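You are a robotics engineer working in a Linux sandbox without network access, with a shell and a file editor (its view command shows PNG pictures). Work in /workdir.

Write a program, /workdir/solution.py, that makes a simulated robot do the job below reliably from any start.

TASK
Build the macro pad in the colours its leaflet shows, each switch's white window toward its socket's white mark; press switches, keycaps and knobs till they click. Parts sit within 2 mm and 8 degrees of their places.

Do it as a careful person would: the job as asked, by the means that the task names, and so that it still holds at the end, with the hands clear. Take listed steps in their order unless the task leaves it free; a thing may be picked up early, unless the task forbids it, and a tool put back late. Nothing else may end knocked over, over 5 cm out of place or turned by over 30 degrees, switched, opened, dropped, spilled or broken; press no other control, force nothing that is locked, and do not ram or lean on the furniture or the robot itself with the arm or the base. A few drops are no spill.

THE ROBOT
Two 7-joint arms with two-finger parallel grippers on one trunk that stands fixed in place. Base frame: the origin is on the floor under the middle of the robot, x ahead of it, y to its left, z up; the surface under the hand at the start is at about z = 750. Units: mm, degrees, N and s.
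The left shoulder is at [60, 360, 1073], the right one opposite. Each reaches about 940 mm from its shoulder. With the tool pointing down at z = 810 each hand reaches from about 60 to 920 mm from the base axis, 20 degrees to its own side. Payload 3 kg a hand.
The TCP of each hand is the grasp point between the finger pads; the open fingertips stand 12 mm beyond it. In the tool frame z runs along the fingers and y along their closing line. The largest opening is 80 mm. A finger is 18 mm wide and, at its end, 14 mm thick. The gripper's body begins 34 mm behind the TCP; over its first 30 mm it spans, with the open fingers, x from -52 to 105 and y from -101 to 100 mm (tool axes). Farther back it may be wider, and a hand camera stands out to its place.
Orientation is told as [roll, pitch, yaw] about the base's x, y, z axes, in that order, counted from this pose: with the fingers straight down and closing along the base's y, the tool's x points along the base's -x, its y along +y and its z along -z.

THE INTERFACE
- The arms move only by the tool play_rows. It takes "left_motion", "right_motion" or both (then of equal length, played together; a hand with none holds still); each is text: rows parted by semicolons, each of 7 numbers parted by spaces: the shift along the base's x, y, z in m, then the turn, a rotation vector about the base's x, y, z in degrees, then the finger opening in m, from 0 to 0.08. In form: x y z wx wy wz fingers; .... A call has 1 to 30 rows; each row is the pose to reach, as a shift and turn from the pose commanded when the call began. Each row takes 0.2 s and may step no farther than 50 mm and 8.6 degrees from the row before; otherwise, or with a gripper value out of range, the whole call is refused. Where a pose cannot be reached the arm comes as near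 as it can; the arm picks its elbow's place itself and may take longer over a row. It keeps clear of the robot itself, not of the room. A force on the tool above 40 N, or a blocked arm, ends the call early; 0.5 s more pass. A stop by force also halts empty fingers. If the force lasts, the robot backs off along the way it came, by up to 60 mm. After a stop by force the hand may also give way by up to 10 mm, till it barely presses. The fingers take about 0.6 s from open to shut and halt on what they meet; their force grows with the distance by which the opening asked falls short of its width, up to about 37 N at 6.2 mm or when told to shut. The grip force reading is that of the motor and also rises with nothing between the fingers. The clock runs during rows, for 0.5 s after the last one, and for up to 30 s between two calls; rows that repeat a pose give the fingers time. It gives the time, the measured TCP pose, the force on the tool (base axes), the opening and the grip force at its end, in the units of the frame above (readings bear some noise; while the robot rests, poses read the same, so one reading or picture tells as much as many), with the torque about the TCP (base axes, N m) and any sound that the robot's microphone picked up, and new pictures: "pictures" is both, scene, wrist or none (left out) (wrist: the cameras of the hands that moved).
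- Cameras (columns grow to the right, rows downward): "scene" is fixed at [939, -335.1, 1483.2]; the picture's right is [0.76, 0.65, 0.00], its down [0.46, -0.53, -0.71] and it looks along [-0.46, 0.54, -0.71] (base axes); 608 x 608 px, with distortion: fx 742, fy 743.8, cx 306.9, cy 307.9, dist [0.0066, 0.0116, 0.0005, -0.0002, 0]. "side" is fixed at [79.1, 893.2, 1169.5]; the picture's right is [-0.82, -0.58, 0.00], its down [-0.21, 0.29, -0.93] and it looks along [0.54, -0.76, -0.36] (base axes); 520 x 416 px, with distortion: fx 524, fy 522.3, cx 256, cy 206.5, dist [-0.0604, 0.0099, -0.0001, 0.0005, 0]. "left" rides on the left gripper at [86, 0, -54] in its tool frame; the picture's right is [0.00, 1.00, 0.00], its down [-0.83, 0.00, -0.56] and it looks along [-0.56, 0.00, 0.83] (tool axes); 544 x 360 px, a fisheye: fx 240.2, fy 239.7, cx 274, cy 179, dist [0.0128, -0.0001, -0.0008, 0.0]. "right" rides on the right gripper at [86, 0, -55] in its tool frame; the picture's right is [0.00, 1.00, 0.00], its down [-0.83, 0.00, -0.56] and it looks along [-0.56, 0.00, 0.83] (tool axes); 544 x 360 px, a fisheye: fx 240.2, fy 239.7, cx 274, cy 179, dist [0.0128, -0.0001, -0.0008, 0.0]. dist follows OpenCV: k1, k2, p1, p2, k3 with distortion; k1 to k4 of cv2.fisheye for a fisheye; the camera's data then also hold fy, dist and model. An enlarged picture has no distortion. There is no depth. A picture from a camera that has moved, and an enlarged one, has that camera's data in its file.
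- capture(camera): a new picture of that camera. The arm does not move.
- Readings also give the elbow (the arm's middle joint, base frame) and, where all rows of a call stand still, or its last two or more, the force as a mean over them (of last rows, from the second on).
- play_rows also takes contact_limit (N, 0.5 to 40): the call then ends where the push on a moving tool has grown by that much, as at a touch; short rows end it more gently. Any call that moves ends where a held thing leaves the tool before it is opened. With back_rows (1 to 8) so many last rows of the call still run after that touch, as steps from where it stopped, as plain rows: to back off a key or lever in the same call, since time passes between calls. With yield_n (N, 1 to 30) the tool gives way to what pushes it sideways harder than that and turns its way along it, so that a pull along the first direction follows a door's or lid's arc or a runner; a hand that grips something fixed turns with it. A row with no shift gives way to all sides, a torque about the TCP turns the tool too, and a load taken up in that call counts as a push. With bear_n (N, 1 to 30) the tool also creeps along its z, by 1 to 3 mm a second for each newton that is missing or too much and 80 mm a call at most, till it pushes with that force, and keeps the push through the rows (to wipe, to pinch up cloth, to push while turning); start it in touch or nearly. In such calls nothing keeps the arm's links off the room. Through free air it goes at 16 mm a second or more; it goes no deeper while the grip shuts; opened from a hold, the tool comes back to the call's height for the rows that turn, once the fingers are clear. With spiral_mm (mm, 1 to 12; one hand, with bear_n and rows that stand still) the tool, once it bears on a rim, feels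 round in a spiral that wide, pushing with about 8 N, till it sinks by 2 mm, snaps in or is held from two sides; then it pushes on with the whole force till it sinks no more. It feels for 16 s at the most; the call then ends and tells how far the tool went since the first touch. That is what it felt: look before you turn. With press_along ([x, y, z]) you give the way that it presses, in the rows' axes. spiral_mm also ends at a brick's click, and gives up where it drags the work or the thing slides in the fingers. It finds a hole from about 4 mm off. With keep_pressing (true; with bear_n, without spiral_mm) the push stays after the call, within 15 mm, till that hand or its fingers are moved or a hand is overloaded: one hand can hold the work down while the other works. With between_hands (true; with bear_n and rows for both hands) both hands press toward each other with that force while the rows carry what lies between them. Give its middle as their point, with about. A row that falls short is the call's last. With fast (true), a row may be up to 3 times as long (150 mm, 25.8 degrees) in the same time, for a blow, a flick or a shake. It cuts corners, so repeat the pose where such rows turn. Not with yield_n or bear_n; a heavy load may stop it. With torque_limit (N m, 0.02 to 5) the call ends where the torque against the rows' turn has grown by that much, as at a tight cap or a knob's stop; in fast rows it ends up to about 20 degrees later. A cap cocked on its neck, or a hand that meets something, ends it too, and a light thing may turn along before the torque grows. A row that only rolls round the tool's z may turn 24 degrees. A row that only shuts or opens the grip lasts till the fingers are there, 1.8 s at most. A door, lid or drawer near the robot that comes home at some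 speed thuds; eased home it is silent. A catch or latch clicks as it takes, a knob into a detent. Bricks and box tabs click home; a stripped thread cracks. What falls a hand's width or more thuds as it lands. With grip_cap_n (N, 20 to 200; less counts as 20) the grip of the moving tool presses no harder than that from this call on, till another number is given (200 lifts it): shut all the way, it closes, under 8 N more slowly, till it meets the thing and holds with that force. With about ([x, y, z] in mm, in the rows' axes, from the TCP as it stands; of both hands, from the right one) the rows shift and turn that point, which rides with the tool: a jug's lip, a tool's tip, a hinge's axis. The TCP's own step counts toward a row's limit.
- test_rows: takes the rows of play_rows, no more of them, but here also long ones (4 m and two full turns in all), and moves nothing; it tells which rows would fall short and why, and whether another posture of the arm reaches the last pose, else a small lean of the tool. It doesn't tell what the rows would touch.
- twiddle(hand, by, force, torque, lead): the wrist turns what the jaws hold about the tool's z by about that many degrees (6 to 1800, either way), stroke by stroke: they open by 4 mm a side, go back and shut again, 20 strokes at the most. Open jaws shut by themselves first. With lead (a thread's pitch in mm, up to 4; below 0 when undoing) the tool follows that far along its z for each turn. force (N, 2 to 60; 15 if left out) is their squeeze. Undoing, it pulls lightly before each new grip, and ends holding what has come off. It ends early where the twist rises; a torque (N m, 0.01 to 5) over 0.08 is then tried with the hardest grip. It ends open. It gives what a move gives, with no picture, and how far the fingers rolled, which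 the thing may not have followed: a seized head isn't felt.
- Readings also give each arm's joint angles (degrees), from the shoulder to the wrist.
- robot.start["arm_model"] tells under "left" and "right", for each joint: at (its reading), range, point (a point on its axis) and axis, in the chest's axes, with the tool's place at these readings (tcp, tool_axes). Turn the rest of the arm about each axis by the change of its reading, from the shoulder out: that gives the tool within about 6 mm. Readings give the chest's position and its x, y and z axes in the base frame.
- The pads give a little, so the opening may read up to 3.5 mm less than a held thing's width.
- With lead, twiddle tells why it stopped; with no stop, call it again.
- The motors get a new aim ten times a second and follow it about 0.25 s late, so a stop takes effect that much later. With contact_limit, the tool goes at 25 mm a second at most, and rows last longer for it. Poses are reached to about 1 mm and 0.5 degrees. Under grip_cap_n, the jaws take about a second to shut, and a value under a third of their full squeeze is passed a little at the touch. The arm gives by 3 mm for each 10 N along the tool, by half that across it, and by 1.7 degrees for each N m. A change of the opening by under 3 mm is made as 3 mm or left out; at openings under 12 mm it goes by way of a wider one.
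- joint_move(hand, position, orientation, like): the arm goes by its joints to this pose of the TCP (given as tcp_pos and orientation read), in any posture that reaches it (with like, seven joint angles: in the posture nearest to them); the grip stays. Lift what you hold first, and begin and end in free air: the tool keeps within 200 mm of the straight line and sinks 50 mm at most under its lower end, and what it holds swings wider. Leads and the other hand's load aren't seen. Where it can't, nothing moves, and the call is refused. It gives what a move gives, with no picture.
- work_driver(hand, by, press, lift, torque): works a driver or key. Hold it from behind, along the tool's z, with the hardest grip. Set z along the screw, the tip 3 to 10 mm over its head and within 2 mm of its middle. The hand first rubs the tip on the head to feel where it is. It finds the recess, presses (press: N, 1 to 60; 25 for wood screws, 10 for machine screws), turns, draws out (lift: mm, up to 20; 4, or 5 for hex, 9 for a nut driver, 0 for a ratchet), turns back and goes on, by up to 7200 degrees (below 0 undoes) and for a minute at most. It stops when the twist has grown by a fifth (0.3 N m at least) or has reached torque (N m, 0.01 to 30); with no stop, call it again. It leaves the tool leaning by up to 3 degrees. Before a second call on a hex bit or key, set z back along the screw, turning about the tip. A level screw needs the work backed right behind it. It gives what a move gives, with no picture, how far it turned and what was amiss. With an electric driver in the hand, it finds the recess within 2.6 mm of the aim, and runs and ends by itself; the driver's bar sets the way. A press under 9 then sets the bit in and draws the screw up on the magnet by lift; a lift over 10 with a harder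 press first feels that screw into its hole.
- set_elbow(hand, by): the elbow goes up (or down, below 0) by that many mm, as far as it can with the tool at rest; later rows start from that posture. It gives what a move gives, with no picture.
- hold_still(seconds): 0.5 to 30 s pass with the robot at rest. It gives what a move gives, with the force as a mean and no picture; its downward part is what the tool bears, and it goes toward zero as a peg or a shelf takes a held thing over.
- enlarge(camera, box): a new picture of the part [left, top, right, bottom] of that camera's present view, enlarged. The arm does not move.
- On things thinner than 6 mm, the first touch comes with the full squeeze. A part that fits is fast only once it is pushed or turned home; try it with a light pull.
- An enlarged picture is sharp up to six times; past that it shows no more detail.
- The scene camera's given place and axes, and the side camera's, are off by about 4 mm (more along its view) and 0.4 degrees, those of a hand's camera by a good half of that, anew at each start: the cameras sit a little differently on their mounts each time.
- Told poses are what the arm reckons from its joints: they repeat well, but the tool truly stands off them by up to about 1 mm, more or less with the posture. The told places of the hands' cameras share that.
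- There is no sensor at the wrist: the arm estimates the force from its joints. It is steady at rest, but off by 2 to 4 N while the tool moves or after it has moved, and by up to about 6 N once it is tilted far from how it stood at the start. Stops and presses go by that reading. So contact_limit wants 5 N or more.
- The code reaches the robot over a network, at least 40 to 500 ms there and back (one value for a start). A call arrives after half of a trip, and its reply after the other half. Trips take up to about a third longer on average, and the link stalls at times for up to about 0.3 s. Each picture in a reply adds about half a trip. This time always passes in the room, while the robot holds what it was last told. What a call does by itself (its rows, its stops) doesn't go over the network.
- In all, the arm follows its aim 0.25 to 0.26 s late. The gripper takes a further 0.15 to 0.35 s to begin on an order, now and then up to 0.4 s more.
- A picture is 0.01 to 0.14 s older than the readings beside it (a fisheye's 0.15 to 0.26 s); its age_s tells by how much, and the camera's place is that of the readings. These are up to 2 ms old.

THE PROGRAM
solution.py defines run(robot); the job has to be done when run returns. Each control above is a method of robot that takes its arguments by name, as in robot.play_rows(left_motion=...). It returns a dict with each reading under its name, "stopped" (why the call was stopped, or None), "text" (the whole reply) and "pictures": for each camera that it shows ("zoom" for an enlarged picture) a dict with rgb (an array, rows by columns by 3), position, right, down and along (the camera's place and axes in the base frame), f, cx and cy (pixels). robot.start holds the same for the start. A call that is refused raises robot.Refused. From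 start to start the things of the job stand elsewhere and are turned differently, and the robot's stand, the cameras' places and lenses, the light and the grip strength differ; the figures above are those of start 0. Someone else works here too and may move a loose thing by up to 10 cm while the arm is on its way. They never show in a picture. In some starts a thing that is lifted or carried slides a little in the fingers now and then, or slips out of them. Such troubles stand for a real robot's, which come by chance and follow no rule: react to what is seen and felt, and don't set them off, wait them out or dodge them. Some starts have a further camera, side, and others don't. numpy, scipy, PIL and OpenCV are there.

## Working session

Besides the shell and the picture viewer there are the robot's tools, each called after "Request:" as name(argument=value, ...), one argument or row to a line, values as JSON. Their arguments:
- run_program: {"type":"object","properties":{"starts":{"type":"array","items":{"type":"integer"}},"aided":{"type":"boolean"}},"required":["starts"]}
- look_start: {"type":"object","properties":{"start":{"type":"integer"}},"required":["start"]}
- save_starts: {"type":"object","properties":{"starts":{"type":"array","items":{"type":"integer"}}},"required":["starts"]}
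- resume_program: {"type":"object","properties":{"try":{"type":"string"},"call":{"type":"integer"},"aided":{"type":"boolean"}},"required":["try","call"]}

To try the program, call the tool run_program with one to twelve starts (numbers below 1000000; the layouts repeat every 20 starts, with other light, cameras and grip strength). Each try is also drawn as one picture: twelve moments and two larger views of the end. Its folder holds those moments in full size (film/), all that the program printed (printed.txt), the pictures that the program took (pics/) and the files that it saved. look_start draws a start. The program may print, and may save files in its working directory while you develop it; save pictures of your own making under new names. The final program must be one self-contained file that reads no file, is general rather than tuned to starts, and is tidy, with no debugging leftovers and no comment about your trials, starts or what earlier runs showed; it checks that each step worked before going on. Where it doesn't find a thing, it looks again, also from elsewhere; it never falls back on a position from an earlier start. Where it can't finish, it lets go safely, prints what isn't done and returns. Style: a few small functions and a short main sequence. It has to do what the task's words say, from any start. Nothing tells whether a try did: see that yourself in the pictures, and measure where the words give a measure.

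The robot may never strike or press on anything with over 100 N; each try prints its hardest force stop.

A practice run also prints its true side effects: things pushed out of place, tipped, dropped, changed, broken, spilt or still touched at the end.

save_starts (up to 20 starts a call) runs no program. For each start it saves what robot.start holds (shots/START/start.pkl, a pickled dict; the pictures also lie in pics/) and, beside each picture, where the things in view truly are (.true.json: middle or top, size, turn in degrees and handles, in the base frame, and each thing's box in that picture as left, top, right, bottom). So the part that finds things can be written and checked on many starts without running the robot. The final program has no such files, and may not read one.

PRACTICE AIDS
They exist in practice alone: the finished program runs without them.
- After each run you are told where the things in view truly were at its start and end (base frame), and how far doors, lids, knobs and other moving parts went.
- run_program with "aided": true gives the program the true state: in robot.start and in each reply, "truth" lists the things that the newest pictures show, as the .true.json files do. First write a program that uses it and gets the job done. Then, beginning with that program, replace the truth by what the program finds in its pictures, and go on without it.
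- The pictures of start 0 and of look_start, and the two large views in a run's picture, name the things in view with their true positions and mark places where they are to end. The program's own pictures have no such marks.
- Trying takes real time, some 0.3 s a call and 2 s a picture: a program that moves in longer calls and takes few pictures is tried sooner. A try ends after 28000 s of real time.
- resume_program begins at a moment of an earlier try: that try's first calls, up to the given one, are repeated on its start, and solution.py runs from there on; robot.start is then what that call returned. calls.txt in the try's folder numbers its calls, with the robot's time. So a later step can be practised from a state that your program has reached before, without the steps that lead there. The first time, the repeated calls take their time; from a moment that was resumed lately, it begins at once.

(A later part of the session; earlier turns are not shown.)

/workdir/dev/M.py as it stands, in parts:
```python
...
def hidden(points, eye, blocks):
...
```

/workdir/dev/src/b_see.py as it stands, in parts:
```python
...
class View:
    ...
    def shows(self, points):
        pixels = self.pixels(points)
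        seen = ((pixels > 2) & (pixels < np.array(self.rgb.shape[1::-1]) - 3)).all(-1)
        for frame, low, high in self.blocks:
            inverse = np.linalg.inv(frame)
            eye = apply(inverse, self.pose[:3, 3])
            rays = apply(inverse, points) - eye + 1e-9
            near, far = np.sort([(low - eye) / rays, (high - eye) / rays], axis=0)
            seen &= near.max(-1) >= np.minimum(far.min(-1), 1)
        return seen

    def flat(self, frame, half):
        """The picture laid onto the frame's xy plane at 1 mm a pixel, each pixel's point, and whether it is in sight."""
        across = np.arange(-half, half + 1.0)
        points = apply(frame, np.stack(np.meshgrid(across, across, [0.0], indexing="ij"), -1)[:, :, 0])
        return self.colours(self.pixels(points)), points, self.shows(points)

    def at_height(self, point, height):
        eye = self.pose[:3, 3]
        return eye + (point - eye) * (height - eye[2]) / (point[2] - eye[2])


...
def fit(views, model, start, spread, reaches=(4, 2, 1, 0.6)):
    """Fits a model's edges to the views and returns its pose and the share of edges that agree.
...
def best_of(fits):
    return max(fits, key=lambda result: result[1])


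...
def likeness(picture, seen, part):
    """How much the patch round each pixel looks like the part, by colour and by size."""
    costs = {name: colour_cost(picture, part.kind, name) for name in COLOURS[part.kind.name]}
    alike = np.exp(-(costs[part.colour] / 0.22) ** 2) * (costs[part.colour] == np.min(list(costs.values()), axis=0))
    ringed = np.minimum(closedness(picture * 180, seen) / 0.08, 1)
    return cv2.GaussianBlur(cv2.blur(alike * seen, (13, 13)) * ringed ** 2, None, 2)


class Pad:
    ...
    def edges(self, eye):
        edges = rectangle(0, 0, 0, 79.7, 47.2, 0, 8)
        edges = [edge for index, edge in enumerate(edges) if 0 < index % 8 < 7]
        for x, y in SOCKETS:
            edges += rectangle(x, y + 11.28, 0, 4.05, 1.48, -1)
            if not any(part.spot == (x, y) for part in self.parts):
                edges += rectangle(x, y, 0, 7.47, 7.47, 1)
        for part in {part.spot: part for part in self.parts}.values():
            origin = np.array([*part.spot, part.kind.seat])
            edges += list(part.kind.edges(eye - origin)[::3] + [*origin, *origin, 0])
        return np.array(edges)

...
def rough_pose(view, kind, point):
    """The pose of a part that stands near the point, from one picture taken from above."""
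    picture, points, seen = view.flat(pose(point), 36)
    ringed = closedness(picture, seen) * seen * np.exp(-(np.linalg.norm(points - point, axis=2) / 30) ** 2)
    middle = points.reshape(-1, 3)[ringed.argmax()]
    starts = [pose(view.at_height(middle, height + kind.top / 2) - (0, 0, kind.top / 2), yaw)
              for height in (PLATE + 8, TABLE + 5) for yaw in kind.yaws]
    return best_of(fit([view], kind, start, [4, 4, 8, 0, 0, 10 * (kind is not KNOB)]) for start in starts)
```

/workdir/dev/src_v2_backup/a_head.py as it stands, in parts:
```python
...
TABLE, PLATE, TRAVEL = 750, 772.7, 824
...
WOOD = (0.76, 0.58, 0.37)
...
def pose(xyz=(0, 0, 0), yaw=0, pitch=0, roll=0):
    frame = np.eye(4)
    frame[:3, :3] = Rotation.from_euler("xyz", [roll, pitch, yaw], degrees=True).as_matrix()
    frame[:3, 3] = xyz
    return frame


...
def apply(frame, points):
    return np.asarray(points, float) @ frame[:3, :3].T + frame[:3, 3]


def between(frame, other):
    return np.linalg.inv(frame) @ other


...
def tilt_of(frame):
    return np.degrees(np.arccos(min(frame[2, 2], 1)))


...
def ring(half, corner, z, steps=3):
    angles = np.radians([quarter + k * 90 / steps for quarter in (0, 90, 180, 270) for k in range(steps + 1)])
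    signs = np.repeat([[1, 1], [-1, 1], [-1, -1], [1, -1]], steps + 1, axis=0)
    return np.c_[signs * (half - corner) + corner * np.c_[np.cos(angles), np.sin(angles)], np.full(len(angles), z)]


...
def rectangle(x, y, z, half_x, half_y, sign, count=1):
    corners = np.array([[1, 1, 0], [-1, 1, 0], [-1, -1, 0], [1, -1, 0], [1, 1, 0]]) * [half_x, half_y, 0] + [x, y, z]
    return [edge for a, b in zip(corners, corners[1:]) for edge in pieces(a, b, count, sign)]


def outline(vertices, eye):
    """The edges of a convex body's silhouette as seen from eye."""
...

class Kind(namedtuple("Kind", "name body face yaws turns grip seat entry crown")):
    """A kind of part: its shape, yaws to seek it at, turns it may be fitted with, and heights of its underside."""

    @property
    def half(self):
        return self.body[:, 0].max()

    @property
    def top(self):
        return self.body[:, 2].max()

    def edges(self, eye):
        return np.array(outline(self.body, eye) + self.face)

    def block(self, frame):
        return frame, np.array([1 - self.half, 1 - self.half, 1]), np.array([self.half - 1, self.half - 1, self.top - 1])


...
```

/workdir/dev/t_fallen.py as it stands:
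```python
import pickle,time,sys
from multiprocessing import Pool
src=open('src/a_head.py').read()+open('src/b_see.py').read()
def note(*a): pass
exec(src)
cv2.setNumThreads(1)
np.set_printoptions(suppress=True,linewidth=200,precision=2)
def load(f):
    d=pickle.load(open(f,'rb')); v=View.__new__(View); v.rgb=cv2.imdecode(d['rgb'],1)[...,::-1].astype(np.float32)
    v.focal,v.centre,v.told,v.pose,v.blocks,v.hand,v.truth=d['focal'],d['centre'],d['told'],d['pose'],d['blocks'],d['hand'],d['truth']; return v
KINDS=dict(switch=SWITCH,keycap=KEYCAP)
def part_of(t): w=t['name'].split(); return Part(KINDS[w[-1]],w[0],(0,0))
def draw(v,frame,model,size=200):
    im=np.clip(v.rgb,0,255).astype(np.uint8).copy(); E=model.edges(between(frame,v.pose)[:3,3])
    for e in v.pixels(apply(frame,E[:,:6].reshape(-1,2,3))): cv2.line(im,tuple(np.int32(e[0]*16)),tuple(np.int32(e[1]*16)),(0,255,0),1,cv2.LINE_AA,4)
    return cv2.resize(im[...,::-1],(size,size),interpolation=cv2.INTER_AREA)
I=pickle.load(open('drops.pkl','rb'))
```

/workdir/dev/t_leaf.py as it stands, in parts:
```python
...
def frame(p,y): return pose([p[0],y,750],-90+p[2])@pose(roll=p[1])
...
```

```bash
cd /workdir/dev && python - <<'EOF'
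p='src/a_head.py'; s=open(p).read()
a=s.index('class Kind(')
s=s[:a]+'''def hidden(eye, points, low, high):
    """Which points a box hides from the eye."""
    rays = points - eye + 1e-9
    near, far = np.sort([(low - eye) / rays, (high - eye) / rays], axis=0)
    return near.max(-1) < np.minimum(far.min(-1), 1)


def circle(radius, z):
    points = ring(radius, radius, z, 6 if radius > 5 else 2)
    return [[*a, *b, 0] for a, b in zip(points, points[1:]) if np.linalg.norm(a - b) > 1]


def solid(*rings):
    return np.vstack([ring(half, corner, z, 6 if corner > 5 else 2) for half, corner, z in rings])


def inner_box(vertices):
    return vertices.min(0) + 1, vertices.max(0) - 1


class Shape(namedtuple("Shape", "solids top_marks bottom_marks")):
    """Convex solids, and edges that show from above or from below."""

    def edges(self, eye):
        marks = self.top_marks if eye[2] > 12 else self.bottom_marks if eye[2] < -12 else []
        edges = np.array([edge for vertices in self.solids for edge in outline(vertices, eye)] + marks)
        for vertices in self.solids:
            edges = edges[~hidden(eye, (edges[:, :3] + edges[:, 3:6]) / 2, *inner_box(vertices))]
        return edges


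class Kind(namedtuple("Kind", "name standing lying yaws turns grip seat entry crown")):
    """A kind of part: its shapes, the yaws to seek it at, the turns it may be fitted with, and its heights.

    grip and crown are above its underside, seat is above the plate, and entry is above the seat.
    """

    @property
    def half(self):
        return self.standing.solids[0][:, 0].max()

    @property
    def top(self):
        return self.standing.solids[0][:, 2].max()

    def block(self, frame):
        return frame, *inner_box(self.standing.solids[0])


HOUSING = solid((7.8, 0.5, 0), (7.8, 0.5, 5.2), (6.4, 0.5, 6.6))
BASE = solid((7, 0.3, 0), (7, 0.3, -3.6), (5.7, 0.3, -5))
STEM, POST = solid((2, 1.4, 6.6), (2, 1.4, 10.2)), solid((2, 2, -5), (2, 2, -8.3))
CAP = Shape([solid((8.8, 0.4, 0.3), (8.7, 0.4, 8.4), (8.25, 0.4, 9.45), (7.2, 0.4, 9.9))], [],
            rectangle(0, 0, 0.3, 2.5, 2.5, 0, 2))
DIAL = Shape([solid((10.5, 10.5, 0), (11, 11, 0.5), (11, 11, 15.2), (10, 10, 16.2))], circle(10, 16.2),
             circle(10.5, 0) + circle(3.2, 0))
SWITCH = Kind("switch", Shape([HOUSING], rectangle(0, 5.75, 6.6, 4, 2.3, -1, 2), []), Shape([HOUSING, BASE, STEM, POST], [], []),
              yaws=range(0, 360, 15), turns=(0,), grip=10.5, seat=0.3, entry=5, crown=10)
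KEYCAP = Kind("keycap", CAP, CAP, yaws=range(0, 90, 15), turns=(0, 180), grip=13.5, seat=6.8, entry=4, crown=9.9)
KNOB = Kind("knob", DIAL, DIAL, yaws=(0,), turns=(0, 180), grip=14, seat=0.5, entry=11.5, crown=16.2)
Part = namedtuple("Part", "kind colour spot")
'''
open(p,'w').write(s)
p='src/b_see.py'; s=open(p).read()
s=s.replace('''            inverse = np.linalg.inv(frame)
            eye = apply(inverse, self.pose[:3, 3])
            rays = apply(inverse, points) - eye + 1e-9
            near, far = np.sort([(low - eye) / rays, (high - eye) / rays], axis=0)
            seen &= near.max(-1) >= np.minimum(far.min(-1), 1)
''','''            seen &= ~hidden(between(frame, self.pose)[:3, 3], apply(np.linalg.inv(frame), points), low, high)
''')
s=s.replace("part.kind.edges(eye - origin)","part.kind.standing.edges(eye - origin)").replace("fit([view], kind, start,","fit([view], kind.standing, start,")
s+='''

def middle_of(views, white, part, point):
    """Where near the point the views agree on something that looks like the part."""
    best = []
    for height in range(TABLE + 5, TABLE + 48, 4):
        layers = [view.flat(pose((*point[:2], height)), 32) for view in views]
        score = sum(likeness(picture / white, seen, part) for picture, _, seen in layers)
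        score *= np.exp(-(np.linalg.norm((layers[0][1] - point)[..., :2], axis=2) / 35) ** 2)
        best.append((layers[0][1].reshape(-1, 3)[score.argmax()], score.max()))
    return best_of(best)[0]


def lying_pose(views, kind, middle):
    """The pose of a part that may lie any way up, and how well it fits."""
    spread = [4, 4, 4, 15, 15, 15 * (kind is not KNOB)]
    starts = [pose(middle, yaw, tilt) @ pose((0, 0, -kind.top / 2))
              for tilt in (0, 45, 90, 135, 180) for yaw in range(0, 360 if tilt % 180 else 90, 18)]
    rough = sorted((fit(views, kind.lying, start, spread, (4, 2.5, 1.2)) for start in starts), key=lambda result: -result[1])
    return [fit(views, kind.lying, start, spread, (2, 1, 0.6)) for start, _ in rough[:8]]
'''
open(p,'w').write(s)
EOF
cat > t_f5.py <<'EOF'
exec(open('t_fallen.py').read())
def white_of(v):
    picture, points, seen = v.flat(pose((*v.hand[:2,3], PLATE + 13)), 200)
    hue, saturation, _ = cv2.split(cv2.cvtColor(picture / 255, cv2.COLOR_RGB2HSV))
    wood = cv2.morphologyEx(np.uint8(seen & (hue > 18) & (hue < 50) & (saturation > 0.38)), cv2.MORPH_OPEN, np.ones((3, 3)))
    return np.median(picture[wood>0],axis=0)/WOOD
def one(k):
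    i=I[k]; t=i['truth']; s=load(i['survey']); V=[load(f) for f in i['views']]; p=part_of(t); c=np.array(t['centre']); t0=time.time()
    m=middle_of(V,white_of(s),p,s.at_height(c,PLATE+13)); F=lying_pose(V,p.kind,m); f,q=best_of(F)
    cen=apply(f,(0,0,.95 if p.kind is SWITCH else 5)); other=max([x[1] for x in F if x[0][:3,2]@f[:3,2]<.8],default=0)
    ok=abs(tilt_of(f)-t['tilt'])<15 and np.linalg.norm(cen-c)<3.5
    return '%d %s %s %d->%d m%.0f e%.1f q%.2f/%.2f %.0fs'%(k,'ok ' if ok else 'BAD',p.colour[:3],t['tilt'],tilt_of(f),np.linalg.norm(m-c),np.linalg.norm(cen-c),q,other,time.time()-t0), ok, np.hstack([draw(v,f,p.kind.lying) for v in V[:2]])
if __name__=='__main__':
    with Pool(2) as P: R=P.map(one,range(len(I)-1))
    for k in range(0,len(R),3): print(*[r[0].ljust(48) for r in R[k:k+3]])
    print(sum(r[1] for r in R),len(R)); B=[r[2] for r in R if not r[1]][:12]
    while len(B)%4: B.append(B[0]*0)
    if B: cv2.imwrite('m.png',np.vstack([np.hstack(B[k:k+4]) for k in range(0,len(B),4)]))
EOF
OMP_NUM_THREADS=1 python t_f5.py
```

```text
0 ok  red 90->90 m2 e0.5 q0.69/0.49 2s           1 BAD red 146->48 m23 e22.0 q0.47/0.46 2s        2 ok  red 90->90 m5 e1.3 q0.83/0.49 2s          
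3 ok  red 75->75 m6 e0.8 q0.72/0.53 2s           4 ok  blu 90->90 m3 e0.8 q0.80/0.51 2s           5 ok  blu 0->1 m4 e0.5 q0.69/0.59 2s            
6 ok  blu 90->90 m3 e0.7 q0.84/0.54 2s           7 ok  blu 89->89 m6 e0.5 q0.78/0.57 2s           8 BAD whi 0->60 m9 e3.3 q0.57/0.52 2s           
9 ok  yel 0->1 m4 e1.0 q0.87/0.66 1s             10 ok  ora 0->0 m2 e0.8 q0.85/0.71 1s            11 ok  pin 0->2 m3 e0.7 q0.86/0.67 1s           
12 ok  gre 0->0 m4 e1.0 q0.86/0.68 1s            13 ok  tea 180->176 m4 e0.9 q0.71/0.69 1s        14 ok  pur 98->100 m5 e0.9 q0.64/0.53 1s        
15 ok  red 90->90 m3 e0.4 q0.66/0.50 2s          16 ok  red 95->95 m6 e0.7 q0.72/0.51 2s          17 ok  red 90->89 m5 e0.5 q0.79/0.49 2s         
18 ok  red 0->3 m2 e1.0 q0.67/0.57 2s            19 ok  blu 90->90 m6 e1.0 q0.78/0.51 2s          20 ok  blu 0->5 m4 e1.1 q0.61/0.61 2s           
21 ok  blu 90->89 m6 e0.8 q0.73/0.51 2s          22 ok  blu 0->1 m5 e0.8 q0.70/0.61 2s            23 ok  whi 0->2 m2 e1.1 q0.76/0.60 1s           
24 ok  yel 43->50 m2 e1.8 q0.71/0.56 1s          25 ok  ora 0->6 m1 e1.2 q0.81/0.00 1s            26 BAD pin 180->2 m4 e1.4 q0.66/0.63 1s         
27 ok  gre 0->2 m1 e1.8 q0.83/0.67 1s            28 BAD tea 180->32 m5 e3.1 q0.68/0.65 1s         29 ok  pur 0->1 m1 e0.9 q0.92/0.00 1s           
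30 ok  red 0->2 m5 e1.3 q0.71/0.59 2s            31 ok  red 90->89 m5 e1.3 q0.80/0.52 2s          32 ok  red 0->3 m4 e1.6 q0.73/0.00 2s           
33 ok  blu 90->90 m5 e1.2 q0.74/0.47 2s          34 ok  blu 86->87 m4 e0.7 q0.69/0.54 2s          35 ok  blu 119->119 m5 e0.8 q0.78/0.57 2s       
36 ok  whi 180->179 m4 e1.3 q0.75/0.75 1s        37 ok  yel 0->0 m4 e1.3 q0.85/0.68 1s            38 ok  ora 0->0 m2 e1.3 q0.92/0.76 1s           
39 BAD pin 180->1 m4 e2.1 q0.84/0.78 1s          40 ok  gre 0->1 m4 e1.0 q0.90/0.68 1s            41 ok  tea 0->5 m4 e1.2 q0.82/0.66 1s           
42 ok  pur 0->2 m2 e1.4 q0.83/0.60 1s            43 ok  red 123->125 m5 e0.5 q0.70/0.58 2s        44 ok  red 0->2 m1 e0.6 q0.72/0.63 2s           
45 ok  red 0->0 m2 e1.0 q0.73/0.62 2s            46 ok  blu 0->3 m4 e0.6 q0.65/0.62 2s            47 ok  blu 0->4 m2 e1.0 q0.66/0.00 2s           
48 ok  blu 146->145 m4 e0.3 q0.71/0.59 2s        49 ok  whi 0->1 m5 e1.2 q0.73/0.61 1s            50 ok  yel 0->1 m1 e0.9 q0.87/0.70 1s           
51 ok  ora 38->39 m4 e0.5 q0.78/0.63 1s         
47 52
```

View /workdir/dev/m.png

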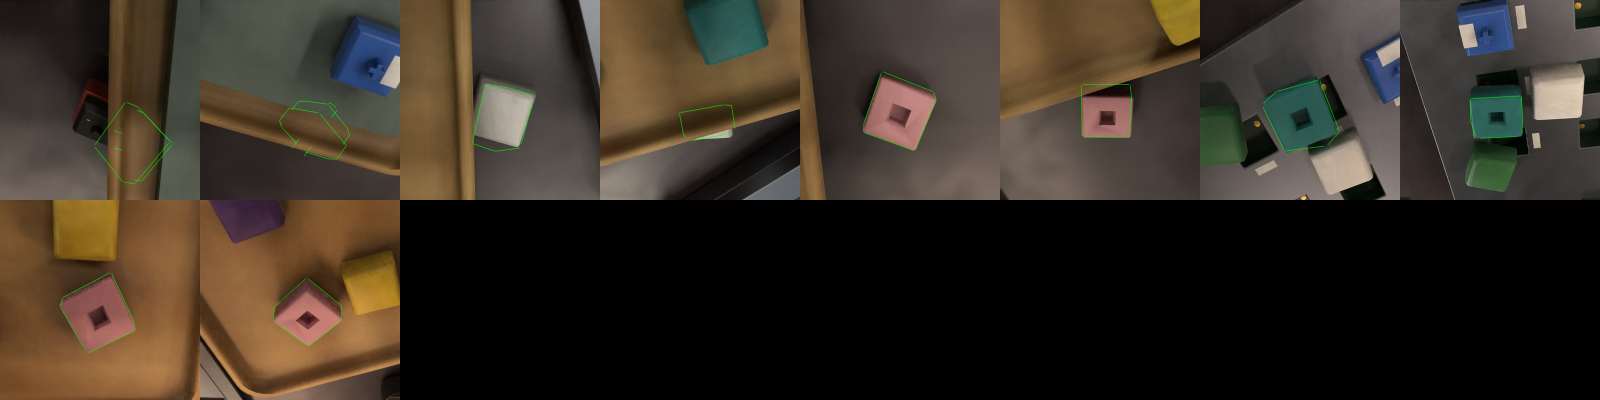

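```bash
cd /workdir/dev && cat > t_f6.py <<'EOF'
exec(open('t_fallen.py').read())
import glob,re,collections
K=dict(switch=SWITCH,keycap=KEYCAP,knob=KNOB); out=collections.defaultdict(list)
def ratio(v,frame,kind):
    g=v.flat(frame@pose((0,0,kind.top)),6)[0].mean(2)
    return g[5:8,5:8].mean()/min(g[5:8,:2].mean(),g[5:8,-2:].mean(),g[:2,5:8].mean(),g[-2:,5:8].mean())
for d in sorted(glob.glob('/workdir/runs/010_start*')):
    for l in open(d+'/log.txt'):
        w=l.split()
        if w[1]=='=====': part=Part(K[w[3]],w[2],0)
        if w[1]=='rough': r=int(w[0][1:])
        if w[1]=='fine' and part.kind is not SWITCH and float(w[-1])>.6:
            n=int(w[0][1:]); f=pickle.load(open(d+'/f%03d_fine.pkl'%n,'rb')); out[part.colour].append([ratio(load(d+'/v%03d.pkl'%k),f,part.kind) for k in (r,n)])
for c in out: print(c,np.min(out[c],0),np.max(out[c],0))
for k in (13,26,28,36,39):
    i=I[k]; t=i['truth']; V=[load(f) for f in i['views']]
    f,q=best_of(fit(V,KEYCAP.standing,pose(np.array(t['centre'])-(0,0,5),y),[3,3,3,0,0,10]) for y in range(0,90,15))
    print(k,t['name'],q,np.array([ratio(v,f,KEYCAP) for v in V]))
EOF
python t_f6.py
```

```text
white [0.99 1.02] [1.16 1.16]
yellow [1.03 1.03] [1.14 1.2 ]
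orange [1.04 1.06] [1.16 1.26]
pink [1.04 1.01] [1.15 1.21]
green [1.07 1.05] [1.16 1.28]
teal [1.01 1.03] [1.18 1.15]
purple [1.07 1.04] [1.24 1.21]
black [1.05 1.11] [1.31 1.59]
gold [1.02 0.97] [1.36 1.13]
silver [1.04 0.99] [1.22 1.06]
13 teal keycap 0.6781976579912292 [0.42 0.52 0.26]
26 pink keycap 0.6323031375299111 [0.53 0.29 0.7 ]
28 teal keycap 0.6146281602079088 [0.37 0.58 0.24]
36 white keycap 0.7908343582819567 [0.38 0.5  0.55]
39 pink keycap 0.8174942539157151 [0.37 0.41 0.54]
```

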